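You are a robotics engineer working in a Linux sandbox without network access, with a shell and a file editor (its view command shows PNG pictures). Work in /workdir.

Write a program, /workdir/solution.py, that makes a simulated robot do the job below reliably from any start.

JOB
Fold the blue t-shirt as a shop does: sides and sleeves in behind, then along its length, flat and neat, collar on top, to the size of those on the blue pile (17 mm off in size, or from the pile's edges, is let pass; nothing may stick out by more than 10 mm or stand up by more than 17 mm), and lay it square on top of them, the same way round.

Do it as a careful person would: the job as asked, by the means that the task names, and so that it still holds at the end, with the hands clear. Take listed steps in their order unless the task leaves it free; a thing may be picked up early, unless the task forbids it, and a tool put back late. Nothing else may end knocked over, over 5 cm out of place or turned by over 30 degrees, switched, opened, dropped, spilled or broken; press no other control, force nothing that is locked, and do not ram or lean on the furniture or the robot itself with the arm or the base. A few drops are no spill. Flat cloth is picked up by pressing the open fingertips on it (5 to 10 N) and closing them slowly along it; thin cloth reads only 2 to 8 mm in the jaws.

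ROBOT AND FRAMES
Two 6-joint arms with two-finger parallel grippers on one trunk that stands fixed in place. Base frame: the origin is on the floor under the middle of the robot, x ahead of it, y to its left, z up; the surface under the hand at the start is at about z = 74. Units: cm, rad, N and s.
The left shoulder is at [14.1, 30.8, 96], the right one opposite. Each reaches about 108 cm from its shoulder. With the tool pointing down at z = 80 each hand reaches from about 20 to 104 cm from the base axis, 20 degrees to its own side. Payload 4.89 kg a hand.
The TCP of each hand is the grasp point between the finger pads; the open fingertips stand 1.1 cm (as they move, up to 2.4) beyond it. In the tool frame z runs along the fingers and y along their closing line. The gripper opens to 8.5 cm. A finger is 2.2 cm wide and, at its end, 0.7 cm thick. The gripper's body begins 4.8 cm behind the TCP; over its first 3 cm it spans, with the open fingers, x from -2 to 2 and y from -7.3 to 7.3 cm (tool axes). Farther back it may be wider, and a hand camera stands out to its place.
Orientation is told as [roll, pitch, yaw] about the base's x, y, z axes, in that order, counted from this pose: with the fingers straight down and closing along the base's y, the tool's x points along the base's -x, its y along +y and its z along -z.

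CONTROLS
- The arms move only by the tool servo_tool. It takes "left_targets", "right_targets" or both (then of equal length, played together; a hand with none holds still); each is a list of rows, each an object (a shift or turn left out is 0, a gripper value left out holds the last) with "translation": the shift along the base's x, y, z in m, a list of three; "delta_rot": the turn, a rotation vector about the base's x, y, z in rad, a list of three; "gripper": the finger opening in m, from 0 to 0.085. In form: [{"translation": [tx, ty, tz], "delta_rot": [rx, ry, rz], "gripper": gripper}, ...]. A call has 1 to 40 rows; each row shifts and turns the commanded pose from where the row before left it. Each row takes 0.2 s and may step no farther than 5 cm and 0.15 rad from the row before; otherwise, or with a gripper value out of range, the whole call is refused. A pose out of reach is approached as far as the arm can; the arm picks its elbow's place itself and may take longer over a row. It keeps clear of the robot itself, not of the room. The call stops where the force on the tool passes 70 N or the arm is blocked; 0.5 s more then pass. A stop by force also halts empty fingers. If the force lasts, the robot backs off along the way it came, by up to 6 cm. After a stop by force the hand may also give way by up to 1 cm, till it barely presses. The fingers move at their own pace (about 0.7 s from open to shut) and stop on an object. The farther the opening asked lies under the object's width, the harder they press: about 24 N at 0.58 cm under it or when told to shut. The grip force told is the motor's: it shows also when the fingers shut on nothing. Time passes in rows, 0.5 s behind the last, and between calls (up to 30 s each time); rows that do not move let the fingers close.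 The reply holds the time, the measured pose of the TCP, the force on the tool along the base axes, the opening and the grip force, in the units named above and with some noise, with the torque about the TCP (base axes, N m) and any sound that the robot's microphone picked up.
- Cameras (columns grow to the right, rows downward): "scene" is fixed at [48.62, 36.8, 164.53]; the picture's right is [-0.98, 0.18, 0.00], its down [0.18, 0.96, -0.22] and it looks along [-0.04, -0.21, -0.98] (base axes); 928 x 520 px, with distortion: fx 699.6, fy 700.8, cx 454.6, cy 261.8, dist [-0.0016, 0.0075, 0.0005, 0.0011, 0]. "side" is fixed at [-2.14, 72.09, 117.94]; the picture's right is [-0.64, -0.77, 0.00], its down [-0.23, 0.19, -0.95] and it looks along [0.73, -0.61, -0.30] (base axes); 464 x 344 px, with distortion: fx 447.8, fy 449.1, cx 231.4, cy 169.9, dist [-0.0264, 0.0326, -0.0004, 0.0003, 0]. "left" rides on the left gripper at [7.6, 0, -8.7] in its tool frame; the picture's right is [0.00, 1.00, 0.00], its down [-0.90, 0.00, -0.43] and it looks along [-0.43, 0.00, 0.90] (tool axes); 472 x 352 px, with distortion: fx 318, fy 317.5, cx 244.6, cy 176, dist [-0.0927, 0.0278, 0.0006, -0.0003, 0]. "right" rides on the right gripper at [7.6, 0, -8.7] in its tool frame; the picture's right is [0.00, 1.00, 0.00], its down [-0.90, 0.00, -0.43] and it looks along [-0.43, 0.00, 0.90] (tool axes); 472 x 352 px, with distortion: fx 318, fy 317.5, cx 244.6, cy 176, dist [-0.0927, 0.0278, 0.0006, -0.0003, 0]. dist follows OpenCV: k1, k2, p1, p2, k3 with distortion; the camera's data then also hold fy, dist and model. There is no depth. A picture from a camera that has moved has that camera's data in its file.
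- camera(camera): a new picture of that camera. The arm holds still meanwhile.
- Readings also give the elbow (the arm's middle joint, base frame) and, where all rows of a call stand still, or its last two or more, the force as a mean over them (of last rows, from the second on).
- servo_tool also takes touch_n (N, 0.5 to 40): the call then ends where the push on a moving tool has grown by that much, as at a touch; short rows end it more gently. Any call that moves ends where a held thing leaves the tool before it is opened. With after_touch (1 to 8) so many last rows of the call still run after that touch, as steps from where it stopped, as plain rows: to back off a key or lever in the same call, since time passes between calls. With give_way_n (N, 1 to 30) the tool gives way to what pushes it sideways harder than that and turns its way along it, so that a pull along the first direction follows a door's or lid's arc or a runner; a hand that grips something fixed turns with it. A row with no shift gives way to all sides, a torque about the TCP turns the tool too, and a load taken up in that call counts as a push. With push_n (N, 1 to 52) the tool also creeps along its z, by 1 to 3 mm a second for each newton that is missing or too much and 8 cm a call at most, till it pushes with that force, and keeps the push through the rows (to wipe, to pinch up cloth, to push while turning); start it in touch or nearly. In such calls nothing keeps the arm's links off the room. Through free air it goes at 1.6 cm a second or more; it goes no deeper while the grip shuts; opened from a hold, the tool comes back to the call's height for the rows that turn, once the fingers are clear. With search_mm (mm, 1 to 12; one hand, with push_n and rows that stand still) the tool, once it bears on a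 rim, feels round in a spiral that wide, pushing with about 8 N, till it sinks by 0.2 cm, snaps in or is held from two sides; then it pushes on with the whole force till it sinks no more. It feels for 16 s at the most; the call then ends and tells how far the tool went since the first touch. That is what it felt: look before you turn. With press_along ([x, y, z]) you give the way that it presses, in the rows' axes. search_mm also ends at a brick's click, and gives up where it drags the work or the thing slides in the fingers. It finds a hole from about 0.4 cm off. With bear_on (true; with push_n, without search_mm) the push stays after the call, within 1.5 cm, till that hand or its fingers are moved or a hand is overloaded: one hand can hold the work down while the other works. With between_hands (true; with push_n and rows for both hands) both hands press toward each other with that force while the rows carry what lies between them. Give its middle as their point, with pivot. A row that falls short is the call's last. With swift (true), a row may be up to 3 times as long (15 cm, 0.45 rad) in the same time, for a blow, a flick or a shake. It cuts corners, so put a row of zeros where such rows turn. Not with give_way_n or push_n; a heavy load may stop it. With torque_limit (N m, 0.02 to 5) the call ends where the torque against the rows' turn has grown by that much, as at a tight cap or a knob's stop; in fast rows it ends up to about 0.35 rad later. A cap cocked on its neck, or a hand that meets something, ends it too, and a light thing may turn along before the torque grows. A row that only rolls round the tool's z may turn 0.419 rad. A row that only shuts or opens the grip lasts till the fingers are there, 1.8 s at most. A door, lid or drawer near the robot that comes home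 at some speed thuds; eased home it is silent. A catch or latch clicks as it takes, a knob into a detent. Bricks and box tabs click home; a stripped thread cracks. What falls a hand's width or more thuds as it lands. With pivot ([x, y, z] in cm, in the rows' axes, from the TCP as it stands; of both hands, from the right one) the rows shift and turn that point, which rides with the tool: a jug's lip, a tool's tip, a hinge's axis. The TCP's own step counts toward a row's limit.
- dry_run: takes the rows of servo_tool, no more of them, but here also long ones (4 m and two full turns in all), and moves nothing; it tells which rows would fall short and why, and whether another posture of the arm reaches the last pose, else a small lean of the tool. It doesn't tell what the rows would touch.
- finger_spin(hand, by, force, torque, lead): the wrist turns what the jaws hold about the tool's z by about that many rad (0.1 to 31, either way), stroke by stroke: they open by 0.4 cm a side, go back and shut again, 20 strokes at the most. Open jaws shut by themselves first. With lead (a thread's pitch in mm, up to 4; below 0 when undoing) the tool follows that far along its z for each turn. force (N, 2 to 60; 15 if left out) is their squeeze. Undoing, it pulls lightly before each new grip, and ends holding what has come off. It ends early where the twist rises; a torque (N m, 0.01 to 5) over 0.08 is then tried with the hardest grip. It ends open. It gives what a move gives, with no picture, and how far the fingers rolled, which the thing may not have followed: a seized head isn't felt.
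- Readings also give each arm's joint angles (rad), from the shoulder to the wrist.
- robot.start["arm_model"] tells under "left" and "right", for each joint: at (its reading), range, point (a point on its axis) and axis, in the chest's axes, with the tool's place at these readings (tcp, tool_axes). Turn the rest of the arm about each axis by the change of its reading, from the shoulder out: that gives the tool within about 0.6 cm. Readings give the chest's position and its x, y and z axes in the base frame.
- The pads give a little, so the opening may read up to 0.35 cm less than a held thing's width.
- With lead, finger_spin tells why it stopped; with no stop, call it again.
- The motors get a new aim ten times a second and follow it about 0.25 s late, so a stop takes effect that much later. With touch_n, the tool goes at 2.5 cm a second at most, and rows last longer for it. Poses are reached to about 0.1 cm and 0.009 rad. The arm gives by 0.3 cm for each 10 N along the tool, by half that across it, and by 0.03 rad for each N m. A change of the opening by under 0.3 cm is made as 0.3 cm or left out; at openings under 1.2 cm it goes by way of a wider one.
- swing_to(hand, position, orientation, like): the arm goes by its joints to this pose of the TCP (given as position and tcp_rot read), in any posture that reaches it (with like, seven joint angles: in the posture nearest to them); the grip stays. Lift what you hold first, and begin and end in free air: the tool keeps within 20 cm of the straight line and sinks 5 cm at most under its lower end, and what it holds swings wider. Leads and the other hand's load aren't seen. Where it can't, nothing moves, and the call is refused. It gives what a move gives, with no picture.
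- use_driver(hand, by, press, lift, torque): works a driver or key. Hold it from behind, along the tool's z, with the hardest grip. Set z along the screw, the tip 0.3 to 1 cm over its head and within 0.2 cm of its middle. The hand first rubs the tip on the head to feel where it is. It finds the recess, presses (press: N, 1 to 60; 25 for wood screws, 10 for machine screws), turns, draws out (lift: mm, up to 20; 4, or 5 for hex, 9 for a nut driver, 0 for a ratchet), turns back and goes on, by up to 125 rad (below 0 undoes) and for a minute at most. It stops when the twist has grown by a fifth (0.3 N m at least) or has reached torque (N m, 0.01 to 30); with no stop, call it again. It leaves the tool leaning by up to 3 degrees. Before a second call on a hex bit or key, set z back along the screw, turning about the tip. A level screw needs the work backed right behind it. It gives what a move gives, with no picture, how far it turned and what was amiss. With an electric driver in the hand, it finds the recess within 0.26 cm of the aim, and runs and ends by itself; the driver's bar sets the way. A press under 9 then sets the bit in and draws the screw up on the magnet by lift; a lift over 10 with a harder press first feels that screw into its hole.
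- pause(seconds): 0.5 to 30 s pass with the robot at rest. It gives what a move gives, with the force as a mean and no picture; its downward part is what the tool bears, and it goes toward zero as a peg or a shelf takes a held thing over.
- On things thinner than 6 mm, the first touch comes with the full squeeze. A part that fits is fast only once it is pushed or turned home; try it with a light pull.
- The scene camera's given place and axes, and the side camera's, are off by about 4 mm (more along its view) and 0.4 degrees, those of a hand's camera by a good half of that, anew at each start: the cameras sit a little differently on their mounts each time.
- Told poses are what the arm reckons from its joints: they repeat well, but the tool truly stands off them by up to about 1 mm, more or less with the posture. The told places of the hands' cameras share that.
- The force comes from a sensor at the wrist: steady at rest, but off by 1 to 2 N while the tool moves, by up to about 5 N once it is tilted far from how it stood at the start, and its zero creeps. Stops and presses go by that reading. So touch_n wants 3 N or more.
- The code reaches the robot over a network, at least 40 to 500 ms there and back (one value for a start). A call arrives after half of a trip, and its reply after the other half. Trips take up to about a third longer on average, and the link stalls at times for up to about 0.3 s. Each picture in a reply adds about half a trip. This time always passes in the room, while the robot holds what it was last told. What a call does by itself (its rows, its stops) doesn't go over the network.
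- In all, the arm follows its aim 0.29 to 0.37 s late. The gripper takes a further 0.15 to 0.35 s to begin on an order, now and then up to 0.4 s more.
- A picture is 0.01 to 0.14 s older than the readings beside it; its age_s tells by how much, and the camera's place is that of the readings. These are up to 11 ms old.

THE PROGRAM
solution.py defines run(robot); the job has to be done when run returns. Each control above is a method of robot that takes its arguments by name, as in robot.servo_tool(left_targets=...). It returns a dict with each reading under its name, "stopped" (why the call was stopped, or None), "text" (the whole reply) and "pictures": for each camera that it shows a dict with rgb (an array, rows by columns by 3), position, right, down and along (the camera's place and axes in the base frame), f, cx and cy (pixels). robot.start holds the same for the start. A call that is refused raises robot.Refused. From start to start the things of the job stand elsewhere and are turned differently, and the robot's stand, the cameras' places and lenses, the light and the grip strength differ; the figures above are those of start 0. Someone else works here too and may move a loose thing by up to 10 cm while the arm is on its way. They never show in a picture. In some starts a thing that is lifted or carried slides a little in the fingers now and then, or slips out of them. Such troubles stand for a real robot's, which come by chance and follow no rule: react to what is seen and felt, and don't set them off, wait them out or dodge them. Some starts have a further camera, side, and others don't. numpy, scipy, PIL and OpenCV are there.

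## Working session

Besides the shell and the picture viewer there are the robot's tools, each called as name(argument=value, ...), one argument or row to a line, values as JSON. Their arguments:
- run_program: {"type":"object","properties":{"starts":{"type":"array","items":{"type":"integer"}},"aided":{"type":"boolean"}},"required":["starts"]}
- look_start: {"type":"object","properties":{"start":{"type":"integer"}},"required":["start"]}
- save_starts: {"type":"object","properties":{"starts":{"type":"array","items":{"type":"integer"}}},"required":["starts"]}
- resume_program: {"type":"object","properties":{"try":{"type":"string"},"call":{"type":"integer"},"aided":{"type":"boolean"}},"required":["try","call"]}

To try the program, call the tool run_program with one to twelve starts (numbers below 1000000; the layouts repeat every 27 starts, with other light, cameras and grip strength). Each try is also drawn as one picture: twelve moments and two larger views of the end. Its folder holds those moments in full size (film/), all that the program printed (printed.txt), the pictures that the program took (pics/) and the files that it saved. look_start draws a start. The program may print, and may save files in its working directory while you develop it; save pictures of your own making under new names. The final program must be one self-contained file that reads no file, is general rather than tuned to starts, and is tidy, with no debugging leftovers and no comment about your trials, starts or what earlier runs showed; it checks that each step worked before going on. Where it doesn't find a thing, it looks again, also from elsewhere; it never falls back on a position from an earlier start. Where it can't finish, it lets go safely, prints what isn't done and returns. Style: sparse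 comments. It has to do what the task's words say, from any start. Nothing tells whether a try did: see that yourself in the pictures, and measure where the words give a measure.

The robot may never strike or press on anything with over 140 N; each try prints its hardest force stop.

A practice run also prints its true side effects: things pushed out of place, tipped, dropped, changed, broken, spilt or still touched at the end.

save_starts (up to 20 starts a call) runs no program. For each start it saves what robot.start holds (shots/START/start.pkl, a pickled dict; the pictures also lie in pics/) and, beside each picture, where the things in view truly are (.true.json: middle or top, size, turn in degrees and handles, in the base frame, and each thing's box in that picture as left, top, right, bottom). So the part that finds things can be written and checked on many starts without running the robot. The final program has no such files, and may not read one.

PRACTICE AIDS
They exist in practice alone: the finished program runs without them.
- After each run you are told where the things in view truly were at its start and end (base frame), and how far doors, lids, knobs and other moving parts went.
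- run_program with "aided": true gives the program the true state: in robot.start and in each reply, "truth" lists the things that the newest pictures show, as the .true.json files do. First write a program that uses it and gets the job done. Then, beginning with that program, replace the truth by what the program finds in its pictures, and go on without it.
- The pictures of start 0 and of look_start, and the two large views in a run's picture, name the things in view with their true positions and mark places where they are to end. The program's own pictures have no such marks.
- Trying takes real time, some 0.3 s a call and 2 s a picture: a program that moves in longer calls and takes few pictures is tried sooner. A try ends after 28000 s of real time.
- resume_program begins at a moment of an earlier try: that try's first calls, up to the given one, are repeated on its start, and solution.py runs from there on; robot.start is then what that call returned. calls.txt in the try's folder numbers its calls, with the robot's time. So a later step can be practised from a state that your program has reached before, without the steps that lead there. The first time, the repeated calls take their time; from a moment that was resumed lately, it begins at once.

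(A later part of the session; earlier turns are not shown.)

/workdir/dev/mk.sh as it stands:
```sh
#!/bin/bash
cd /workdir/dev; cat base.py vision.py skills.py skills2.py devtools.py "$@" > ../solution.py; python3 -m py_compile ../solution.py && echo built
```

```bash
cd /workdir; cat src/a_rig.py
```

```text
"""Spreads a crumpled t-shirt, folds it as a shop does and lays it on the pile. Lengths are in cm."""
import itertools

import cv2
import numpy as np
from scipy import ndimage as ndi
from scipy.spatial.transform import Rotation as Rot

HANDS = ("left", "right")
SIDE = {"left": 1, "right": -1}
OTHER = {"left": "right", "right": "left"}
TABLE = 74.0
FREE_DEPTH = 68.0
OPEN = 8.5
UP = np.array([0.0, 0.0, 1.0])
AHEAD = np.array([1.0, 0.0])
DOWN = np.diag([-1.0, 1.0, -1.0])
CAMERA_AT = np.array([7.6, 0.0, -8.7])
CAMERA_AXES = np.array([[0, -0.902, -0.431], [1, 0, 0], [0, -0.431, 0.902]])
STILL = {"translation": [0.0, 0.0, 1e-5]}


class Trouble(Exception):
    pass


def norm(v):
    return np.linalg.norm(v, axis=-1)


def unit(v):
    v = np.asarray(v, float)
    return v / (norm(v) + 1e-12)


def perp(v):
    return np.array([-v[1], v[0]])


def heading(angle):
    return np.array([np.cos(angle), np.sin(angle)])


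def bearing(v):
    return np.arctan2(v[1], v[0])


def wrap(angle):
    return (angle + np.pi) % (2 * np.pi) - np.pi


def at(xy, z):
    return np.array([xy[0], xy[1], z], float)


def cross(a, b):
    return np.array([a[1] * b[2] - a[2] * b[1], a[2] * b[0] - a[0] * b[2], a[0] * b[1] - a[1] * b[0]])


def spin(axis, angle):
    return cv2.Rodrigues(unit(axis) * angle)[0]


def turn_between(R, S):
    return Rot.from_matrix(S @ R.T).as_rotvec()


def pointing(along, yaw=0.0):
    """The tool turned by yaw about the vertical, then leant the shortest way to point along."""
    along = unit(along)
    return spin(cross(-UP, along), np.arccos(np.clip(-along[2], -1, 1))) @ spin(UP, yaw) @ DOWN


def yaw_of(R):
    return bearing((DOWN @ pointing(R[:, 2]).T @ R)[:, 1]) - np.pi / 2


def tip_length(opening):
    return np.sqrt(5.75 ** 2 - (opening / 2 - 0.55) ** 2) - 3.3


def tip_pose(tip, R, opening=0.0):
    """The pose that sets the point between the fingertips on tip."""
    return tip - tip_length(opening) * R[:, 2], R


def footing(xy, R, opening=0.0):
    """The pose in which the fingertips stand on the table on either side of xy."""
    return tip_pose(at(xy, TABLE + 1.1 * abs(R[2, 0]) + (opening / 2 + 0.7) * abs(R[2, 1])), R, opening)


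class Box:
    """A rectangle seen from above; u runs across it to the left, v along it toward the collar."""

    def __init__(self, middle, along, width=0.0, length=0.0, top=TABLE):
        self.middle, self.along, self.across = np.asarray(middle, float), unit(along), perp(unit(along))
        self.width, self.length, self.top = width, length, top

    def local(self, xy):
        return (xy - self.middle) @ np.array([self.across, self.along]).T

    def place(self, u, v):
        return self.middle + u * self.across + v * self.along

    def corners(self, margin=0.0):
        return np.array([self.place(u * (self.width / 2 + margin), v * (self.length / 2 + margin))
                         for u, v in ((1, 1), (1, -1), (-1, -1), (-1, 1))])

    def distance(self, points):
        outside = np.column_stack([abs(self.local(points[:, :2])), points[:, 2]])
        return norm(np.maximum(outside - [self.width / 2, self.length / 2, self.top], 0))


class Arm:
    """Closed-form model of one arm with its elbow up, for reach and clearance."""

    BALLS = ((7.0, 8), (5.0, 8), (5.5, 3), (5.0, 3), (4.8, 5), (2.4, 3), (2.8, 2), (1.6, 2))
    RADII = np.concatenate([np.full(n, radius) for radius, n in BALLS])
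    ROD = np.concatenate([np.full(n, i) for i, (_, n) in enumerate(BALLS)])
    SHARE = np.concatenate([np.linspace(0, 1, n) for _, n in BALLS])[:, None]
    HAND = np.array([[0, -3.8, -5.8], [0, 3.8, -5.8], [5, 0, -11], [8.3, 0, -10.3], [0, -1.5, 0], [0, 1.5, 0]])

    def __init__(self, hand, start):
        model = start["arm_model"][hand]
        point = np.array(model["point"]) + start["chest position"]
        across = unit(model["axis"][1])
        self.base = point[0]
        self.upper, self.fore = norm(cross(point[3] - point[1], across)), norm(cross(point[4] - point[3], across))
        self.offset = (point[5] - point[0]) @ across
        self.link = abs((point[6] - point[5]) @ unit(model["axis"][5]))
        self.tool = abs((np.array(model["tcp"]) + start["chest position"] - point[5]) @ unit(model["axis"][6]))

    def swing(self, p, R):
        d = (p - self.tool * R[:, 2] - self.base)[:2]
        return bearing(d) - np.arcsin(self.offset / max(norm(d), 28))

    def yaw(self, p, R):
        """The tool's yaw, counted so that it doesn't pass the last joint's stop."""
        swing = self.swing(p, R)
        return swing + wrap(yaw_of(R) - swing)

    def balls(self, p, R):
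        """Balls (x, y, z, radius) that fill the arm at this pose, or None if it is out of reach."""
        wrist = p - self.tool * R[:, 2]
        out = at(heading(self.swing(p, R)), 0)
        across = cross(UP, out)
        link = cross(R[:, 2], across)
        if norm((wrist - self.base)[:2]) < 28 or norm(link) < 0.4 or R[:, 0] @ unit(link) > 0.98:
            return None
        bend, inner = wrist - self.link * unit(link), self.offset * across
        fore = bend - inner
        run, rise = (fore - self.base) @ out, (fore - self.base)[2]
        span = np.hypot(run, rise)
        if not 20 < span < self.upper + self.fore - 1.0:
            return None
        lift = np.arctan2(rise, run) + np.arccos(
            (self.upper ** 2 + span ** 2 - self.fore ** 2) / (2 * self.upper * span))
        elbow = self.base + self.upper * (out * np.cos(lift) + UP * np.sin(lift))
        rods = np.vstack([self.base + inner, elbow + inner, elbow, fore, fore, bend, bend, wrist + 2 * unit(link),
                          wrist - 2 * R[:, 2], p - 9 * R[:, 2], p + self.HAND @ R.T]).reshape(-1, 2, 3)[self.ROD]
        return np.column_stack([rods[:, 0] + self.SHARE * (rods[:, 1] - rods[:, 0]), self.RADII])


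def gap(a, b):
    return (norm(a[:, None, :3] - b[None, :, :3]) - a[:, None, 3] - b[None, :, 3]).min()


class Rig:
    """Moves the two arms along ways, which are lists of poses (position, rotation)."""

    def __init__(self, robot):
        self.robot = robot
        self.last = robot.start
        self.arm = {hand: Arm(hand, robot.start) for hand in HANDS}
        self.wall = np.inf
        self.pile = None

    def pose(self, hand):
        R = Rot.from_euler("xyz", self.last[hand + "_tcp_rot"]).as_matrix() @ DOWN
        return np.array(self.last[hand + "_position"], float), R

    def push(self, hand):
        return self.last[hand + "_contact_force"][2]

    def holds(self, hand, least=0.08):
        return least < self.last[hand + "_opening"] < 2.5

    def picture(self, hand):
        return self.robot.camera(camera=hand)["pictures"][hand]

    def servo(self, rows, **options):
        self.last = self.robot.servo_tool(**{hand + "_targets": r for hand, r in rows.items()}, **options)

    def balls(self, hand, pose):
        """The arm's balls at a pose that it reaches without touching table, wall or pile, else None."""
        b = self.arm[hand].balls(*pose)
        if b is None or (b[:, 0] + b[:, 3]).max() > self.wall or (b[8:-2, 2] - b[8:-2, 3]).min() < TABLE + 0.5:
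            return None
        return b if self.pile is None or (self.pile.distance(b) - b[:, 3]).min() > 0.5 else None

    def reaching(self, hand, p, R):
        """The pose at p, leant from R just as far as the arm needs to get there."""
        axis = cross(at(p - self.arm[hand].base, 0), UP)
        for lean in sorted(np.arange(-20, 28) * 0.04, key=abs):
            pose = p, spin(axis, lean) @ R
            if self.balls(hand, pose) is not None:
                return pose
        return p, R

    def steps(self, ways, speed):
        """Cuts the ways into steps of one row each, the hands in time with each other."""
        steps = {hand: [self.pose(hand)] for hand in ways}
        for i in range(max(map(len, ways.values()))):
            legs = {hand: (steps[hand][-1], way[min(i, len(way) - 1)]) for hand, way in ways.items()}
            yaws = {hand: [self.arm[hand].yaw(*pose) for pose in leg] for hand, leg in legs.items()}
            n = np.ceil(max(max(norm(q - p) / speed, np.hypot(np.ptp(yaws[hand]), norm(S[:, 2] - R[:, 2])) / 0.135, 0.1)
                            for hand, ((p, R), (q, S)) in legs.items()))
            for share in np.arange(1, n + 1) / n:
                aims = {hand: self.reaching(hand, p + share * (q - p), pointing(
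                    R[:, 2] + share * (S[:, 2] - R[:, 2]), np.interp(share, (0, 1), yaws[hand])))
                    for hand, ((p, R), (q, S)) in legs.items()}
                turns = {hand: turn_between(steps[hand][-1][1], S) for hand, (_, S) in aims.items()}
                parts = int(max(map(norm, turns.values())) / 0.148) + 1
                for hand, turn in turns.items():
                    p, R = steps[hand][-1]
                    steps[hand] += [(p + k * (aims[hand][0] - p), spin(turn, k * norm(turn)) @ R)
                                    for k in np.arange(1, parts + 1) / parts]
        return steps

    def follow(self, steps, grip=None, **options):
        """Plays the steps and tells whether the hands got to their ends."""
        rows = {hand: [{"translation": ((q - p) / 100).tolist(), "delta_rot": turn_between(R, S).tolist()}
                       for (p, R), (q, S) in zip(way, way[1:])] for hand, way in steps.items()}
        if grip is not None:
            for hand in rows:
                rows[hand][0]["gripper"] = grip / 100
        for i in range(0, max(map(len, rows.values())), 40):
            self.servo({hand: r[i:i + 40] for hand, r in rows.items()}, **options)
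            ends = {hand: way[min(i + 40, len(way) - 1)][0] for hand, way in steps.items()}
            if self.last["stopped"] or any(norm((self.pose(hand)[0] - p) * [1, 1, 0.5]) > 1.5 for hand, p in ends.items()):
                return False
        return True

    def move(self, ways, speed=4.8, **options):
        return self.follow(self.steps(ways, speed), **options)

    def clearance(self, steps):
        least = np.inf
        for poses in zip(*steps.values()):
            balls = [self.balls(hand, pose) for hand, pose in zip(steps, poses)]
            least = min(least, -1.0 if any(b is None for b in balls) else gap(*balls))
        return least

    def home(self, hand, y=0.0):
        """A pose well to the hand's own side of y."""
        return np.array([42.0, SIDE[hand] * np.clip(SIDE[hand] * y + 48, 42, 100), TABLE + 38]), DOWN

    def park(self, hand, way):
        """Where the other hand waits while this one goes that way."""
        other = OTHER[hand]
        return self.home(other, SIDE[other] * max(SIDE[other] * p[1] for p, _ in way))

    def spares_other(self, hand, way):
        idle = self.arm[OTHER[hand]].balls(*self.park(hand, way))
        return all(gap(idle, self.arm[hand].balls(*pose)) > 1 for pose in way)

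    def travel(self, goals, grip=None):
        """Takes empty hands to these poses, over all that is on the table and past each other."""
        def over(poses):
            return {hand: (at(p, max(p[2], TABLE + 14.5)), R) for hand, (p, R) in poses.items()}

        def differ(a, b):
            return any(norm(a[hand][0] - b[hand][0]) > 0.3 or norm(a[hand][1] - b[hand][1]).max() > 0.03 for hand in a)

        for _ in range(3):
            now = {hand: self.pose(hand) for hand in HANDS}
            first, last = over(now), over({**now, **goals})
            homes = {hand: self.home(hand) for hand in HANDS}
            detours = [[], [{**first, "left": last["left"]}], [{**first, "right": last["right"]}], [homes]]
            best = -np.inf, None
            for detour in detours:
                stops = [now, first, *detour, last, {**last, **goals}]
                stops = [b for a, b in zip(stops, stops[1:]) if differ(a, b)] or stops[-1:]
                steps = self.steps({hand: [stop[hand] for stop in stops] for hand in HANDS}, 4.8)
                best = max(best, (self.clearance(steps), steps), key=lambda option: option[0])
                if best[0] > 1:
                    break
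            if self.follow(best[1], grip=grip):
                return
        raise Trouble("the arms can't get to their place")

    def choose(self, jobs):
        """Shares one or two jobs, each a list of (cost, way), between the hands: the cheapest ways that are free."""
        def free(hand, job):
            found = []
            for cost, way in sorted(job, key=lambda option: option[0]):
                balls = list(itertools.takewhile(lambda b: b is not None, (self.balls(hand, pose) for pose in way)))
                if len(balls) == len(way) and (len(jobs) > 1 or self.spares_other(hand, way)):
                    found.append((cost - 0.004 * SIDE[hand] * way[0][0][1], way, balls))
                if len(found) == (1 if len(jobs) == 1 else 20):
                    break
            return found

        options = [(order, combo) for order in itertools.permutations(HANDS, len(jobs))
                   for combo in itertools.product(*map(free, order, jobs))]
        for order, combo in sorted(options, key=lambda option: sum(o[0] for o in option[1])):
            if len(combo) == 1 or min(map(gap, combo[0][2], combo[1][2])) > 1.0:
                return {hand: o[1] for hand, o in zip(order, combo)}
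        return None
```

```bash
cd /workdir; cat src/b_sight.py; cat src/dev.py src/v1.py src/mk.sh
```

```text
def project(pic, points):
    d = np.asarray(points, float) - pic["position"]
    depth = d @ np.asarray(pic["along"])
    x, y = (d @ np.asarray(pic[axis]) / np.maximum(depth, 1e-3) for axis in ("right", "down"))
    k1, k2, p1, p2, k3 = pic.get("dist", np.zeros(5))
    r2 = np.minimum(x * x + y * y, 1.5)
    radial = 1 + r2 * (k1 + r2 * (k2 + r2 * k3))
    u = pic["f"] * (x * radial + 2 * p1 * x * y + p2 * (r2 + 2 * x * x)) + pic["cx"]
    v = pic.get("fy", pic["f"]) * (y * radial + p1 * (r2 + 2 * y * y) + 2 * p2 * x * y) + pic["cy"]
    return np.where((depth > 1)[..., None], np.stack([u, v], -1), -1e4)


def camera_pose(eye, target, ahead=AHEAD):
    """The tool's pose that sets its camera at eye, looking at target, with ahead toward the fingers."""
    along = unit(target - eye)
    right = unit(cross(at(ahead, 0), along))
    R = Rot.from_matrix(np.column_stack([right, cross(along, right), along]) @ CAMERA_AXES.T).as_matrix()
    return eye - R @ CAMERA_AT, R


def finger_blocks(pose, opening):
    p, R = pose
    y, z = opening / 2 - 0.15, tip_length(opening) + 0.15
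    spans = (((-1.25, 1.25), (y, y + 1.2), (z - 4.3, z)), ((-1.2, 1.2), (y, y + 2.1), (z - 5.9, z - 2.2)),
             ((-1.7, 1.7), (y, y + 3.5), (z - 6.3, z - 4.1)))
    return [p + np.array(list(itertools.product(*span))) * [1, side, 1] @ R.T for span in spans for side in (-1, 1)]


def unhidden(pic, blocks):
    """The pixels of a picture that none of the blocks (corners of convex bodies) covers."""
    free = np.full(pic["rgb"].shape[:2], 255, np.uint8)
    for corners in blocks:
        pixels = project(pic, corners)
        if abs(pixels).max() < 9000:
            cv2.fillConvexPoly(free, cv2.convexHull(pixels.astype(np.int32)), 0)
    return free


class Plan:
    """A picture redrawn as seen from straight above, on a level plane; rows run along x, columns along y."""

    def __init__(self, pic, free, middle, z, plain=None, half=45.0, cell=0.2):
        self.eye, self.z, self.cell = np.asarray(pic["position"], float), z, cell
        self.origin = np.asarray(middle[:2], float) - half
        n = int(2 * half / cell)
        self.xy = self.origin + cell * np.stack(np.mgrid[:n, :n], -1)
        u, v = project(pic, np.dstack([self.xy, np.full((n, n), z)])).astype(np.float32).transpose(2, 0, 1)
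        self.rgb = cv2.remap(pic["rgb"], u, v, cv2.INTER_LINEAR, borderMode=cv2.BORDER_REPLICATE)
        self.seen = cv2.remap(free, u, v, cv2.INTER_LINEAR) > 250
        r, g, b = cv2.GaussianBlur(self.rgb.astype(np.float32), (0, 0), 0.7).transpose(2, 0, 1) + 6
        self.grey = (r + g + b) / 3
        blueness = (b - r) / (b + r)
        if plain is None or half > 20:
            plain = np.median(blueness[self.seen & (self.grey >= np.percentile(self.grey[self.seen], 65))])
        self.plain = plain
        blueness -= plain
        self.motif = self.seen & (blueness < -0.22) & (self.grey > 50)
        blue = ndi.binary_opening(self.seen & (blueness > 0.27), iterations=2)
        around_motif = ndi.binary_dilation(self.motif, iterations=round(0.9 / cell))
        self.cloth = ndi.binary_fill_holes(blue | around_motif & ndi.binary_closing(blue, iterations=round(5 / cell)))

    def patches(self, least=90.0):
        labels, n = ndi.label(self.cloth)
        areas = np.bincount(labels.ravel()) * self.cell ** 2
        return [Patch(self, labels == i) for i in range(1, n + 1) if areas[i] > least]

    def sample(self, field, xy):
        index = (np.asarray(xy, float) - self.origin) / self.cell
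        return ndi.map_coordinates(field.astype(np.float32), np.moveaxis(index, -1, 0), order=1, mode="nearest")

    def near_edge(self):
        """(certainty, x) of the table's edge on the robot's side: a step from dark floor to light top."""
        grey = np.log(self.grey)
        usable = self.seen & ~ndi.binary_dilation(self.cloth, iterations=round(3 / self.cell))
        usable = usable[4:] & usable[:-4]
        step = np.where(usable, np.clip(grey[4:] - grey[:-4], -0.3, 0.3), 0).sum(1)
        step = ndi.uniform_filter1d(step / np.maximum(usable.sum(1), 40 / self.cell), 3)
        x = self.xy[2:-2, 0, 0]
        row = np.where((x > 17.5) & (x < 70), step, 0).argmax()
        return step[row], x[row]


class Patch:
    """One patch of cloth in a plan."""

    def __init__(self, plan, mask):
        self.plan, self.mask = plan, mask
        self.area = mask.sum() * plan.cell ** 2
        self.middle = plan.xy[mask].mean(0)
        line = max(cv2.findContours(mask.astype(np.uint8), cv2.RETR_EXTERNAL, cv2.CHAIN_APPROX_NONE)[0], key=len)
        self.outline = (plan.origin + plan.cell * line[:, 0, ::-1]).astype(np.float32)
        rim = ndi.binary_dilation(mask, iterations=3)
        self.whole = plan.seen[rim].all() and not (rim[[0, -1]].any() or rim[:, [0, -1]].any())
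        motif = plan.motif & mask
        self.motif = plan.xy[motif].mean(0) if motif.sum() * plan.cell ** 2 > 8 else None
        self.squareness = self.area / np.prod(cv2.minAreaRect(self.outline)[1])

    def tips(self):
        return cv2.approxPolyDP(cv2.convexHull(self.outline), 0.4, True)[:, 0].astype(float)

    def ends(self):
        d = norm(self.outline[:, None] - self.outline[None])
        return self.outline[list(np.unravel_index(d.argmax(), d.shape))].astype(float)

    def inward(self, tip, reach=4.0):
        inside = self.plan.xy[self.mask]
        return unit(inside[norm(inside - tip) < reach].mean(0) - tip)

    def extent(self, box, axis, sign, places):
        """How far the patch goes from the box's middle along +-u (axis 0) or +-v (1), at places on the other axis."""
        q = box.local(self.outline)
        near = abs(q[:, 1 - axis] - np.asarray(places, float)[..., None]) < 0.25
        return np.where(near, sign * q[:, axis], -50).max(-1) + self.plan.cell / 2

    def squared(self, box, rows):
        """The box moved and turned to lie midway between the patch's sides at these rows."""
        for _ in range(2):
            left, right = self.extent(box, 0, 1, rows), self.extent(box, 0, -1, rows)
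            slope, shift = np.polyfit(rows, (left - right) / 2, 1)
            box = Box(box.place(shift, 0), box.along + slope * box.across, np.median(left + right))
        return box

    def box(self, toward):
        """The rectangle of a folded shirt whose collar lies about toward that way."""
        middle, size, angle = cv2.minAreaRect(self.outline)
        turns = max(range(4), key=lambda k: heading(np.radians(angle + 90 * k)) @ toward)
        box = self.squared(Box(middle, heading(np.radians(angle + 90 * turns))), np.linspace(-0.36, 0.3, 20) * size[turns % 2])
        columns = np.linspace(-0.4, 0.4, 40) * box.width
        low, high = np.median(self.extent(box, 1, -1, columns)), self.extent(box, 1, 1, columns).max()
        return Box(box.place(0, (high - low) / 2), box.along, box.width, high + low)

    def hems(self):
        """(fit, box) of the patch's ends as wide as a hem, the squarest first; the box's middle is the hem's middle."""
        u, v = np.meshgrid(np.arange(-22, 22, 0.5), np.arange(-4, 19, 0.5))
        found = []
        for a, b in itertools.permutations(self.tips(), 2):
            box = Box((a + b) / 2, perp(b - a), norm(b - a))
            if 22 < box.width < 34 and box.local(self.middle)[1] > 7 and box.local(self.outline)[:, 1].min() > -6:
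                cloth = self.plan.sample(self.mask, box.place(u[..., None], v[..., None])) > 0.5
                model = (v > 0) & (abs(u) < box.width / 2 + 0.05 * v)
                found.append(((cloth & model).sum() / (cloth | model).sum(), box))
        found.sort(key=lambda option: -option[0])
        return [(fit, box) for i, (fit, box) in enumerate(found) if all(box.along @ b.along < 0.8 for _, b in found[:i])]

    def corner(self, box, side):
        """The patch's corner at that end of the hem."""
        q = box.local(self.outline)
        return self.outline[np.where(q[:, 1] < 8, side * q[:, 0] - q[:, 1], -99).argmax()].astype(float)

    def spread(self, hem):
        """The box of a spread shirt, with its middle on the hem and its whole length."""
        box = self.squared(hem, np.linspace(2, 21, 20))
        low = np.median(self.extent(box, 1, -1, np.linspace(-11, 11, 23)))
        return Box(box.place(0, -low), box.along, box.width, box.local(self.outline)[:, 1].max() + low)


def crossing(first, second):
    """Where the sight lines to the motif in two patches meet."""
    eyes = [patch.plan.eye for patch in (first, second)]
    rays = [at(patch.motif, patch.plan.z) - eye for patch, eye in zip((first, second), eyes)]
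    share = np.linalg.lstsq(np.column_stack([rays[0], -rays[1]]), eyes[1] - eyes[0], rcond=None)[0]
    return eyes[0] + share[0] * rays[0]


import time, pickle, json, traceback
_T0 = time.time()
def log(*a):
    with open("log.txt", "a") as f:
        print("[%4.0f]" % (time.time() - _T0), *[np.round(np.asarray(x, float), 2).tolist() if isinstance(x, (np.ndarray, float, np.floating)) else x for x in a], file=f)
_servo = Rig.servo
def _logged(self, rows, **o):
    _servo(self, rows, **o)
    r = self.last
    self.calls = getattr(self, "calls", 0) + 1
    extra = [l for l in r["text"].split("\n") if l and not l.startswith(("left_", "right_", "chest", "time", "left joints", "right joints"))]
    log("#%d t=%.1f n=%d" % (self.calls, r["time"], len(next(iter(rows.values())))), o or "", *[(h[0], r[h + "_position"], r[h + "_opening"], r[h + "_contact_force"]) for h in rows], *extra)
Rig.servo = _logged
def _picture(self, camera):
    r = self.robot.camera(camera=camera)
    self.calls = getattr(self, "calls", 0) + 1
    t = [x for x in r.get("truth") or [] if x["name"] == "blue t-shirt"]
    log("#%d pic" % self.calls, camera, *[(x["centre"], x["top_z"]) for x in t])
    pic = r["pictures"][camera]
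    if type(self.robot).__name__ != "Mock":
        pickle.dump(dict(pic=pic, pose=self.pose(camera) if camera in HANDS else None, truth=r.get("truth"), camera=camera, tag=getattr(self, "tag", None), by=[f.name for f in traceback.extract_stack()][-7:-1]), open("p%03d.pkl" % self.calls, "wb"))
    return pic
Rig.picture = _picture
_ARM = {'left': {'point': [[6.0, 42.0, 0.0], [8.95, 28.52, 0.0], [8.95, 28.52, 0.0], [3.4, 40.71, 42.41], [40.27, 48.77, 31.8], [42.98, 36.36, 31.8], [52.76, 38.49, 21.81]], 'axis': [[0.0, 0.0, -1.0], [-0.2134, 0.977, 0.0], [0.0, 0.0, 0.0], [-0.2134, 0.977, 0.0], [0.2134, -0.977, 0.0], [0.977, 0.2134, 0.0008], [-0.0009, 0.0005, 1.0]], 'tcp': [52.77, 38.49, 7.6]}, 'right': {'point': [[6.0, -42.0, 0.0], [3.12, -28.5, 0.0], [3.12, -28.5, 0.0], [14.6, -39.45, 41.55], [51.75, -31.52, 31.87], [49.1, -19.1, 31.87], [58.86, -17.02, 21.85]], 'axis': [[0.0, 0.0, 1.0], [-0.2087, 0.978, 0.0], [0.0, 0.0, 0.0], [-0.2087, 0.978, 0.0], [0.2087, -0.978, 0.0], [-0.978, -0.2087, 0.0019], [-0.0019, -0.0004, -1.0]], 'tcp': [58.83, -17.02, 7.64]}}
_init = Rig.__init__
def _init2(self, robot):
    robot.start.setdefault("arm_model", _ARM)
    robot.start.setdefault("chest position", [0, 0, 96])
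    _init(self, robot)
Rig.__init__ = _init2
def side_view(f, target, offsets=((-8, -30, 12),)):
    rig = f.rig
    for off in offsets:
        eye = np.asarray(target) + off
        for hand in HANDS:
            d = unit((np.asarray(target) - eye)[:2])
            for a in (0, .5, -.5, 1, -1, 1.57, -1.57, np.pi):
                along = unit(target - eye); right = unit(cross(along, UP)); down = cross(along, right)
                right, down = right * np.cos(a) + down * np.sin(a), down * np.cos(a) - right * np.sin(a)
                R = Rot.from_matrix(np.column_stack([right, down, along]) @ CAMERA_AXES.T).as_matrix()
                pose = eye - R @ CAMERA_AT, R
                if R[2, 2] < -0.6 and pose[0][2] > 87 and all(rig.balls(hand, (pose[0] + k * UP, R)) is not None for k in (0, 3)) and rig.spares_other(hand, [pose]):
                    other = HANDS[hand == "left"]
                    rig.travel({hand: pose, other: rig.park(hand, [pose])})
                    rig.picture(hand)
                    return

def relief_views(f, middle, z, ahead=AHEAD, height=31):
    rig = f.rig
    views = {hand: f.viewpoint(hand, middle, z - TABLE + height, ahead) for hand in HANDS}
    hand = min(HANDS, key=lambda h: views[h][0] - 0.1 * SIDE[h] * (middle[1] + 12))
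    other = HANDS[hand == "left"]
    p, R = views[hand][1]
    rig.travel({hand: (p, R), other: rig.home(other, middle[1])}, grip=OPEN)
    for a, b in ((0, 0), (-3, 5), (2, 6), (2, -6), (-3, -5)):
        q = p + at(a * ahead + b * perp(ahead), 0)
        if rig.balls(hand, (q, R)) is not None:
            rig.move({hand: [(q, R)] * 2}); rig.picture(hand)

def with_relief(name, where, tag=None):
    old = getattr(Folder, name)
    def new(f, *a, **k):
        r = old(f, *a, **k)
        f.rig.tag = tag or name; relief_views(f, *where(f, r)); f.rig.tag = None
        log("relief", name)
        return r
    setattr(Folder, name, new)
def all_reliefs():
    with_relief("fold_sides", lambda f, r: (r[1].place(0, 9), 76))
    with_relief("fold_length", lambda f, r: (f.seen_at, 76.5))
    with_relief("line_up", lambda f, r: (r[1].middle, 76.5, r[1].along))
    with_relief("lies_square", lambda f, r: (f.pile.middle, 82.5, f.pile.along), "check")

_check = Folder.lies_square
def _check2(f, *a):
    r = _check(f, *a)
    f.rig.tag = "side"
    pile = f.pile
    for u, v in ((-30, -4), (-22, 24), (-4, -28)):
        side_view(f, at(pile.middle, pile.top), offsets=[at(u * pile.across + v * pile.along, z) for z in (13, 17, 22)])
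    f.rig.tag = None
    return r
Folder.lies_square = _check2

_run = run
all_reliefs()
_survey = Folder.survey
def _survey2(f):
    _survey(f)
    key = min(VARIANTS, key=lambda k: norm(np.array(PILES[k]) - f.pile.middle))
    for name, value in VARIANTS[key].items():
        if "." in name:
            a, b = name.split("."); globals()[a][b] = value
        else:
            globals()[name] = value
    log("layout", key, VARIANTS[key]); print("layout", key)
Folder.survey = _survey2
PILES = {0: (51.5,77.9), 2: (91,40), 3: (57.2,65.9), 4: (68.2,47.5), 6: (59.5,34.8), 8: (49.3,78.3), 9: (48,84.3), 11: (52.2,73.4), 13: (71.7,32.9), 15: (42.2,21.7), 23: (63.5,55.6), 25: (49.4,72.5)}
VARIANTS = {
    0: {}, 2: {"FIRST": -1}, 3: {"LENGTH_ALLOWANCE": 2.3}, 4: {"FIRST": -1, "LENGTH_ALLOWANCE": 2.3, "DRAG.offset": 0},
    6: {"LENGTH_ALLOWANCE": 1.0, "DRAG.tilt": 0.3}, 8: {"FIRST": -1, "LENGTH_ALLOWANCE": 1.0}, 9: {"SIDE_ALLOWANCE": 0.0},
    11: {"FIRST": -1, "SIDE_ALLOWANCE": 0.0, "DRAG.offset": 0}, 13: {"DRAG.offset": 0}, 15: {"FIRST": -1, "DRAG.tilt": 0.3},
    23: {"SIDE_ALLOWANCE": 0.0, "LENGTH_ALLOWANCE": 2.3, "DRAG.height": 5}, 25: {"FIRST": -1, "DRAG.height": 5}}
def run(robot):
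    _run(robot)
    print("real", round(time.time() - _T0))
#!/bin/bash
# mk.sh [extra.py ...] : dev build;  mk.sh final : clean build
cd /workdir/src
if [ "$1" = final ]; then cat a_rig.py b_sight.py c_job.py | grep -v '#D$' > ../solution.py; else cat a_rig.py b_sight.py c_job.py dev.py "$@" > ../solution.py; fi
python3 -m py_compile ../solution.py && echo built
```

```bash
cd /workdir; sed -n 268,300p src/c_job.py; cat tmp/a4.py; cat src/stereo.py; cat src/view.py
```

```text
                    break
                cost += np.arccos(min(-R[2, 2], 1)) / len(path) + 4 * abs(R[2, 1])
                way.append((p, R))
            if len(way) == len(path) + 2 and cost < best[0] and rig.spares_other(hand, way):
                best = cost, hand, way
        _, hand, way = best
        if way is None:
            raise Trouble("the shirt can't be slid to its place")
        log("slide", hand, best[0], box.middle, np.array(path[-1]), turn)  #D
        p, R = way[0]
        rig.travel({hand: (at(p, TABLE + thick + 2), R), OTHER[hand]: rig.park(hand, way)}, grip=OPEN)
        rig.move({hand: [(at(p, TABLE + 0.5), R)]}, speed=0.4, touch_n=3)
        z = rig.pose(hand)[0][2]
        rig.move({hand: [(at(q, z), S) for q, S in way[1:-1] + way[-2:]]}, speed=3.0, push_n=4.0, press_along=[0, 0, -1])
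        p, R = rig.pose(hand)
        rig.move({hand: [(p + 9 * UP, R)]})
        self.seen_at = np.array(path[-1])

    # Spreading

    def hang_and_lay(self, way, by_hem):
        """Lifts the shirt with both hands, draws it taut and lays it down with a sweep along way * x."""
        rig = self.rig
        held = {h: rig.pose(h) for h in HANDS}
        line = (held["left"][0] - held["right"][0])[:2]
        yaws = {h: np.clip(wrap(yaw_of(R) + np.pi / 2 - bearing(line)), -2.2, 2.2) for h, (_, R) in held.items()}
        near, y = self.spot
        length, widest = (SHIRT_LENGTH - 3.5, HEM_WIDTH + 0.4) if by_hem else (SHIRT_LENGTH - 4.5, 48)
        end = near + (2 if way < 0 else length + 4)
        begin, top = end - way * (length + 9), TABLE + length + 5
        dip = by_hem and way < 0

        def both(x, z, span, lean=0.0):
import sys; sys.path.insert(0,'/workdir/src')
from view import *
run=sys.argv[1]; S=list(map(int,sys.argv[2:])); rows=[]; w=380
def crop(d,flip=True):
    v=raw(d); m=((v[...,0].astype(int)-v[...,2])>50); m=ndi.binary_opening(m,iterations=2); l,n=ndi.label(m)
    k=np.bincount(l.ravel())[1:].argmax()+1; ys,xs=np.nonzero(l==k); c=np.array([(xs.min()+xs.max())/2,(ys.min()+ys.max())/2]); h=max(np.ptp(xs),np.ptp(ys))*.55
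    s=w/(2*h)*(-1 if flip else 1); M=np.array([[s,0,w/2-s*c[0]],[0,s,w/2-s*c[1]]])
    v=cv2.warpAffine(v,M,(w,w),flags=cv2.INTER_CUBIC); v=cv2.convertScaleAbs(v,alpha=170/np.median(v[w//3:2*w//3,w//3:2*w//3,0])); cv2.putText(v,label(d),(3,14),0,.5,(0,255,255),2); return v
def upside(d): return d['pic']['down'][2]>0
for s in S:
    D=allpics(f'{run}_start{s}'); T=lambda t:[d for d in D if d.get('tag')==t]
    rows.append([draw(T('line_up')[-3],14,75.5,w=w,marks=False),draw(T('check')[-5] if len(T('check'))>4 else T('check')[0],14,81.7,w=w,marks=False)]+[crop(d,upside(d)) for d in T('side')[-3:]])
grid(rows,w,'/workdir/tmp/s1.png')
def relief(views, box, levels, margin=2.5, cell=0.15, window=0.55):
    """Height map over box from several (picture, free) views: (u, v, z, score)."""
    u, v = np.meshgrid(np.arange(box.width / 2 + margin, -box.width / 2 - margin, -cell), np.arange(box.length / 2 + margin, -box.length / 2 - margin, -cell))
    xy = box.place(u[..., None], v[..., None])
    grains = []
    for pic, free in views:
        g = np.log(pic["rgb"].astype(np.float32).sum(2) + 10)
        g = cv2.GaussianBlur(g, (0, 0), 0.8) - cv2.GaussianBlur(g, (0, 0), 3.5)
        g /= np.sqrt(cv2.GaussianBlur(g * g, (0, 0), 2.5) + 1e-5)
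        grains.append(g * (free > 0))
    score = []
    for z in levels:
        W = []
        for (pic, _), g in zip(views, grains):
            a, b = project(pic, np.dstack([xy, np.full(u.shape, z)])).astype(np.float32).transpose(2, 0, 1)
            W.append(cv2.remap(g, a, b, cv2.INTER_LINEAR))
        W = np.array(W)
        s, q = W.sum(0) ** 2, (W * W).sum(0)
        blur = lambda x: cv2.GaussianBlur(x, (0, 0), window / cell)
        score.append(blur(s - q) / (blur(q) * (len(W) - 1) + 1e-3))
    score = np.array(score)
    total = np.zeros_like(score)
    dz = abs(np.subtract.outer(levels, levels))
    for axis in (1, 2):
        for flip in (1, -1):
            S = np.moveaxis(score, axis, 0)[::flip]; T = np.moveaxis(total, axis, 0)[::flip]
            run = np.zeros_like(S[0])
            for i in range(len(S)):
                m = run.max(0)
                near = run.copy(); near[1:] = np.maximum(near[1:], run[:-1] - 0.15); near[:-1] = np.maximum(near[:-1], run[1:] - 0.15)
                run = S[i] + np.maximum(near, m - 2.5) - m
                T[i] += run
    k = total.argmax(0)
    return u, v, levels[k], np.take_along_axis(score, k[None], 0)[0]
import sys,glob,pickle,os
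sys.path.insert(0,'/workdir/dev')
exec(open('/workdir/src/a_rig.py').read()+open('/workdir/src/b_sight.py').read())
from sheet import sheet
def load(f):
    d=pickle.load(open(f,'rb')); pic=d['pic']; d['f']=f
    d['free']=unhidden(pic,finger_blocks(d['pose'],8.5)) if d['pose'] is not None else np.full(pic['rgb'].shape[:2],255,np.uint8)
    d['tee']=([t for t in d['truth'] or [] if t['name']=='blue t-shirt'] or [None])[0]
    d['pile']=sorted([t for t in d['truth'] or [] if t['name']!='blue t-shirt'],key=lambda t:-t['centre'][2])
    return d
def pics(run,*names,last=None):
    D=[load(f) for f in sorted(glob.glob(f'/workdir/runs/{run}/p[0-9]*.pkl'))]
    return [d for d in D if 'unmoved' not in d['by'] and any(n in d['by'] for n in names) and (last is None or last in d['by'])]
def axis_point(pic,z=74.4):
    return (pic['position']+pic['along']*(z-pic['position'][2])/pic['along'][2])[:2]
def plan_of(d,half=30,z=74.4,cell=0.2,mid=None):
    if mid is None:
        mid=axis_point(d['pic'],z)-[5,0]
        B=Plan(d['pic'],d['free'],mid,z).patches()
        if B: mid=min(B,key=lambda b:norm(b.middle-mid)).middle
    return Plan(d['pic'],d['free'],mid,z,half=half,cell=cell)
def patch_of(d,z=74.4):
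    P=plan_of(d,40,z); return min(P.patches(),key=lambda b:norm(b.middle-P.xy[200,200]))
def px(P,xy):
    i=(np.asarray(xy)[...,:2]-P.origin)/P.cell; n=P.rgb.shape[0]
    return np.round(np.stack([n-1-i[...,1],n-1-i[...,0]],-1)).astype(np.int32)
def label(d): return d['f'].split('/')[-2].replace('start','s')+' '+d['f'].split('/')[-1][1:4]+(' %.1f'%d['tee']['top_z'] if d['tee'] else '')
def draw(d,half=30,z=74.4,marks=True,mid=None,w=300):
    P=plan_of(d,half,z,2*half/w,mid)
    v=np.ascontiguousarray(P.rgb[::-1,::-1,::-1]); v=cv2.convertScaleAbs(v,alpha=190/np.percentile(v,85))
    if d['tee'] and marks:
        for c,col in zip(d['tee']['own_corners']+[d['tee']['neck']],[(0,0,255),(0,255,0),(255,0,255),(0,255,255),(255,255,255)]): cv2.circle(v,tuple(px(P,c).tolist()),2,col,-1)
    cv2.putText(v,label(d),(3,14),0,.5,(0,0,0),2)
    return v
def raw(d):
    v=np.ascontiguousarray(d['pic']['rgb'][...,::-1]); v=cv2.convertScaleAbs(v,alpha=190/np.percentile(v,85)); cv2.putText(v,label(d),(3,14),0,.5,(0,255,255),2); return v
def grid(rows,w,out='/workdir/tmp/s.png'):
    n=max(map(len,rows)); blank=np.zeros_like(rows[0][0])
    sheet([x for r in rows for x in r+[blank]*(n-len(r))],out=out,w=w,cols=n,gain=1)
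exec(open('/workdir/src/stereo.py').read())
def heat(z,score,base,txt='',lo=0,hi=4.5,w=240,mask=None):
    v=cv2.applyColorMap(np.uint8(np.clip((z-base-lo)/(hi-lo),0,1)*255),cv2.COLORMAP_TURBO); v[score<0.12]//=3
    if mask is not None: v[~mask]//=3
    v=cv2.resize(v,(w,w),interpolation=cv2.INTER_NEAREST); cv2.putText(v,txt,(3,14),0,.45,(255,255,255),1); return v
def allpics(run):
    return [load(f) for f in sorted(glob.glob(f'/workdir/runs/{run}/p[0-9]*.pkl'))]
def stage_pics(run):
    D=allpics(run); plain=[d for d in D if not d.get('tag') and 'unmoved' not in d['by']]
    by=lambda n:[d for d in plain if n in d['by'] and 'measure_pile' not in d['by']]
    return D,by
def relief_of(D,tag,n=-1):
    V=[d for d in D if d.get('tag')==tag]
    if not V: return None
    groups=[[V[0]]]
    for d in V[1:]:
        if int(d['f'][-7:-4])-int(groups[-1][-1]['f'][-7:-4])>3: groups.append([])
        groups[-1].append(d)
    V=groups[n]; f=V[0]['f'][:-4]+'.rel'
    if os.path.exists(f): return pickle.load(open(f,'rb'))
    base=80.2 if tag=='check' else 74.0
    d=V[0]; P=plan_of(d,30,base+1.5); p=min(P.patches(),key=lambda b:norm(b.middle-P.xy[150,150]))
    if p.motif is not None: b=p.box(p.middle-p.motif)
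    else: b=Box(axis_point(d['pic'],76)-[3.7,0],AHEAD)
    size=b.width,b.length; b.width=b.length=23
    u,v,z,sc=relief([(x['pic'],x['free']) for x in V],b,np.arange(base-1.5,base+6.5,.1),cell=.15,window=.45)
    pts=np.dstack([b.place(u[...,None],v[...,None]),z]); uv=project(d['pic'],pts).astype(np.float32)
    rgb=cv2.remap(d['pic']['rgb'],uv[...,0],uv[...,1],cv2.INTER_LINEAR)
    eye=P.eye; flat=eye[:2]+(pts[...,:2]-eye[:2])*((P.z-eye[2])/(z-eye[2]))[...,None]
    m=(P.sample(ndi.binary_erosion(p.mask,iterations=2),flat)>.5)&(z>base+.2)
    R=dict(u=u,v=v,z=z-base,sc=sc,m=m,rgb=rgb,top=d['tee']['top_z']-base if d['tee'] else 0,box=b,size=size,d=d['f'])
    pickle.dump({k:x for k,x in R.items() if k!='box'},open(f,'wb')); return R
def heat_of(R,w=240):
    if R is None: return np.zeros((w,w,3),np.uint8)
    z=R['z'][R['m']]
    return heat(R['z'],R['sc'],0,'med %.1f p99 %.1f T %.1f'%(np.median(z),np.percentile(z,99),R['top']),w=w,mask=R['m'])
```

```bash
cd /workdir; ls runs | tail -15; cat tmp/a1.py; cat tmp/a3.py; grep -v "^\[....\] #" runs/017_start81/log.txt
```

```text
016_start69
016_start77
016_start79
017_start104
017_start106
017_start81
017_start83
017_start84
017_start85
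017_start87
017_start89
017_start90
017_start92
017_start94
017_start96
import sys; sys.path.insert(0,'/workdir/src')
from view import *
run=sys.argv[1]; S=list(map(int,sys.argv[2:])); rows=[]; w=200
for s in S:
    D,by=stage_pics(f'{run}_start{s}'); z=np.zeros((w,w,3),np.uint8)
    T=lambda tag:[d for d in D if d.get('tag')==tag]
    row=[draw(by('spread')[-1],27,w=w),draw(by('fold_sides')[-1],23,w=w,marks=False) if by('fold_sides') else z,heat_of(relief_of(D,'fold_sides'),w)]
    for tag,zz in (('fold_length',75.5),('line_up',75.5),('check',81.7)):
        row+=[draw(T(tag)[-3],15,zz,w=w,marks=False) if T(tag) else z,heat_of(relief_of(D,tag),w)]
    rows.append(row)
for k in range(0,len(rows),6): grid(rows[k:k+6],w,f'/workdir/tmp/s{k//6+1}.png')
import sys; sys.path.insert(0,'/workdir/src')
from view import *
run=sys.argv[1]; S=list(map(int,sys.argv[2:])); rows=[]; w=200
for s in S:
    D,by=stage_pics(f'{run}_start{s}')
    rows.append([draw(d,31,w=w) for d in by('spread')][:9])
for k in range(0,len(rows),6): grid(rows[k:k+6],w,f'/workdir/tmp/s{k//6+1}.png')
[   7] survey [[0.29, 28.8], [0.29, 29.2]] [([49.0, 78.0], 312, False, True, 0.73), ([61.0, 38.0], 266, False, False, 0.68)]
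[  20] pile [51.54, 77.47] 6.87 18.36 22.42 79.93 [0.34, -4.19]
[  20] edge, spot 29.2 [38.2, 0.0]
[  20] layout 0 {}
[  26] spread 0 335.6 [] 0 None 22.25
[  34] changed 0.07 2377
[ 310] span 28.95 1 False
[ 478] spread 1 1185.52 [0.93, 0.82, 0.8] 0.93 None 11.65
[ 478] flat? 29.48 42.24 [0.79, 0.85, 0.89, 0.99, 0.96, 0.9] [19.97, 20.59] 1185.52
[ 483] changed 0.04 2134
[ 647] span 28.84 -1 True
[ 758] spread 2 1388.36 [0.94, 0.74, 0.71] 0.94 None 10.05
[ 758] flat? 31.24 43.81 [0.93, 0.98, 1.01, 1.02, 1.0, 0.94] [19.78, 21.82] 1388.36
[ 758] beyond 1 [7.8, 10.64]
[ 764] changed 0.08 2071
[ 884] kept [0.05, 0.04] 0.43
[ 884] beyond 1 [-1.05, -1.02]
[ 884] first crease 0.0 -1.38
[ 884] beyond -1 [6.25, 11.64]
[ 889] changed 0.03 2082
[1015] kept [0.84, 1.63] 0.05
[1015] beyond -1 [-0.0, -0.6]
[1032] relief fold_sides
[1032] strip [60.68, -0.95] -0.79 17.8 43.64
[1039] changed 0.08 2315
[1244] relief fold_length
[1247] package [46.68, -1.45] -177.97 18.82 22.36 [-0.92, -3.4] 0.92 0.39
[1247] off stage -51.19 -14.27 -3.06 26.59
[1247] slide left 1.17 [46.68, -1.45] [49.1, 14.37] -3.06
[1389] package [49.43, 13.59] 3.12 18.34 22.62 [-0.87, -3.44] 0.9 0.56
[1389] off stage -36.82 -9.74 0.07 26.35
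[1389] slide left -0.18 [49.43, 13.59] [54.7, 51.31] 0.07
[1499] pile [51.51, 77.44] 6.83 18.36 22.44 79.93 [0.34, -4.16]
[1505] package [54.55, 51.12] 8.93 18.46 22.62 [-0.92, -3.44] 0.89 0.69
[1505] off stage -0.08 -0.12 -0.04 26.41
[1527] relief line_up
[1531] changed 0.01 2270
[1705] on pile [-0.53, -0.17] 0.5 19.6 21.78 [-0.67, 0.16] 1.56
[1744] relief lies_square
```

```bash
cd /workdir; python3 tmp/a4.py 017 90 94 81 96
```

```text
(no output)
```

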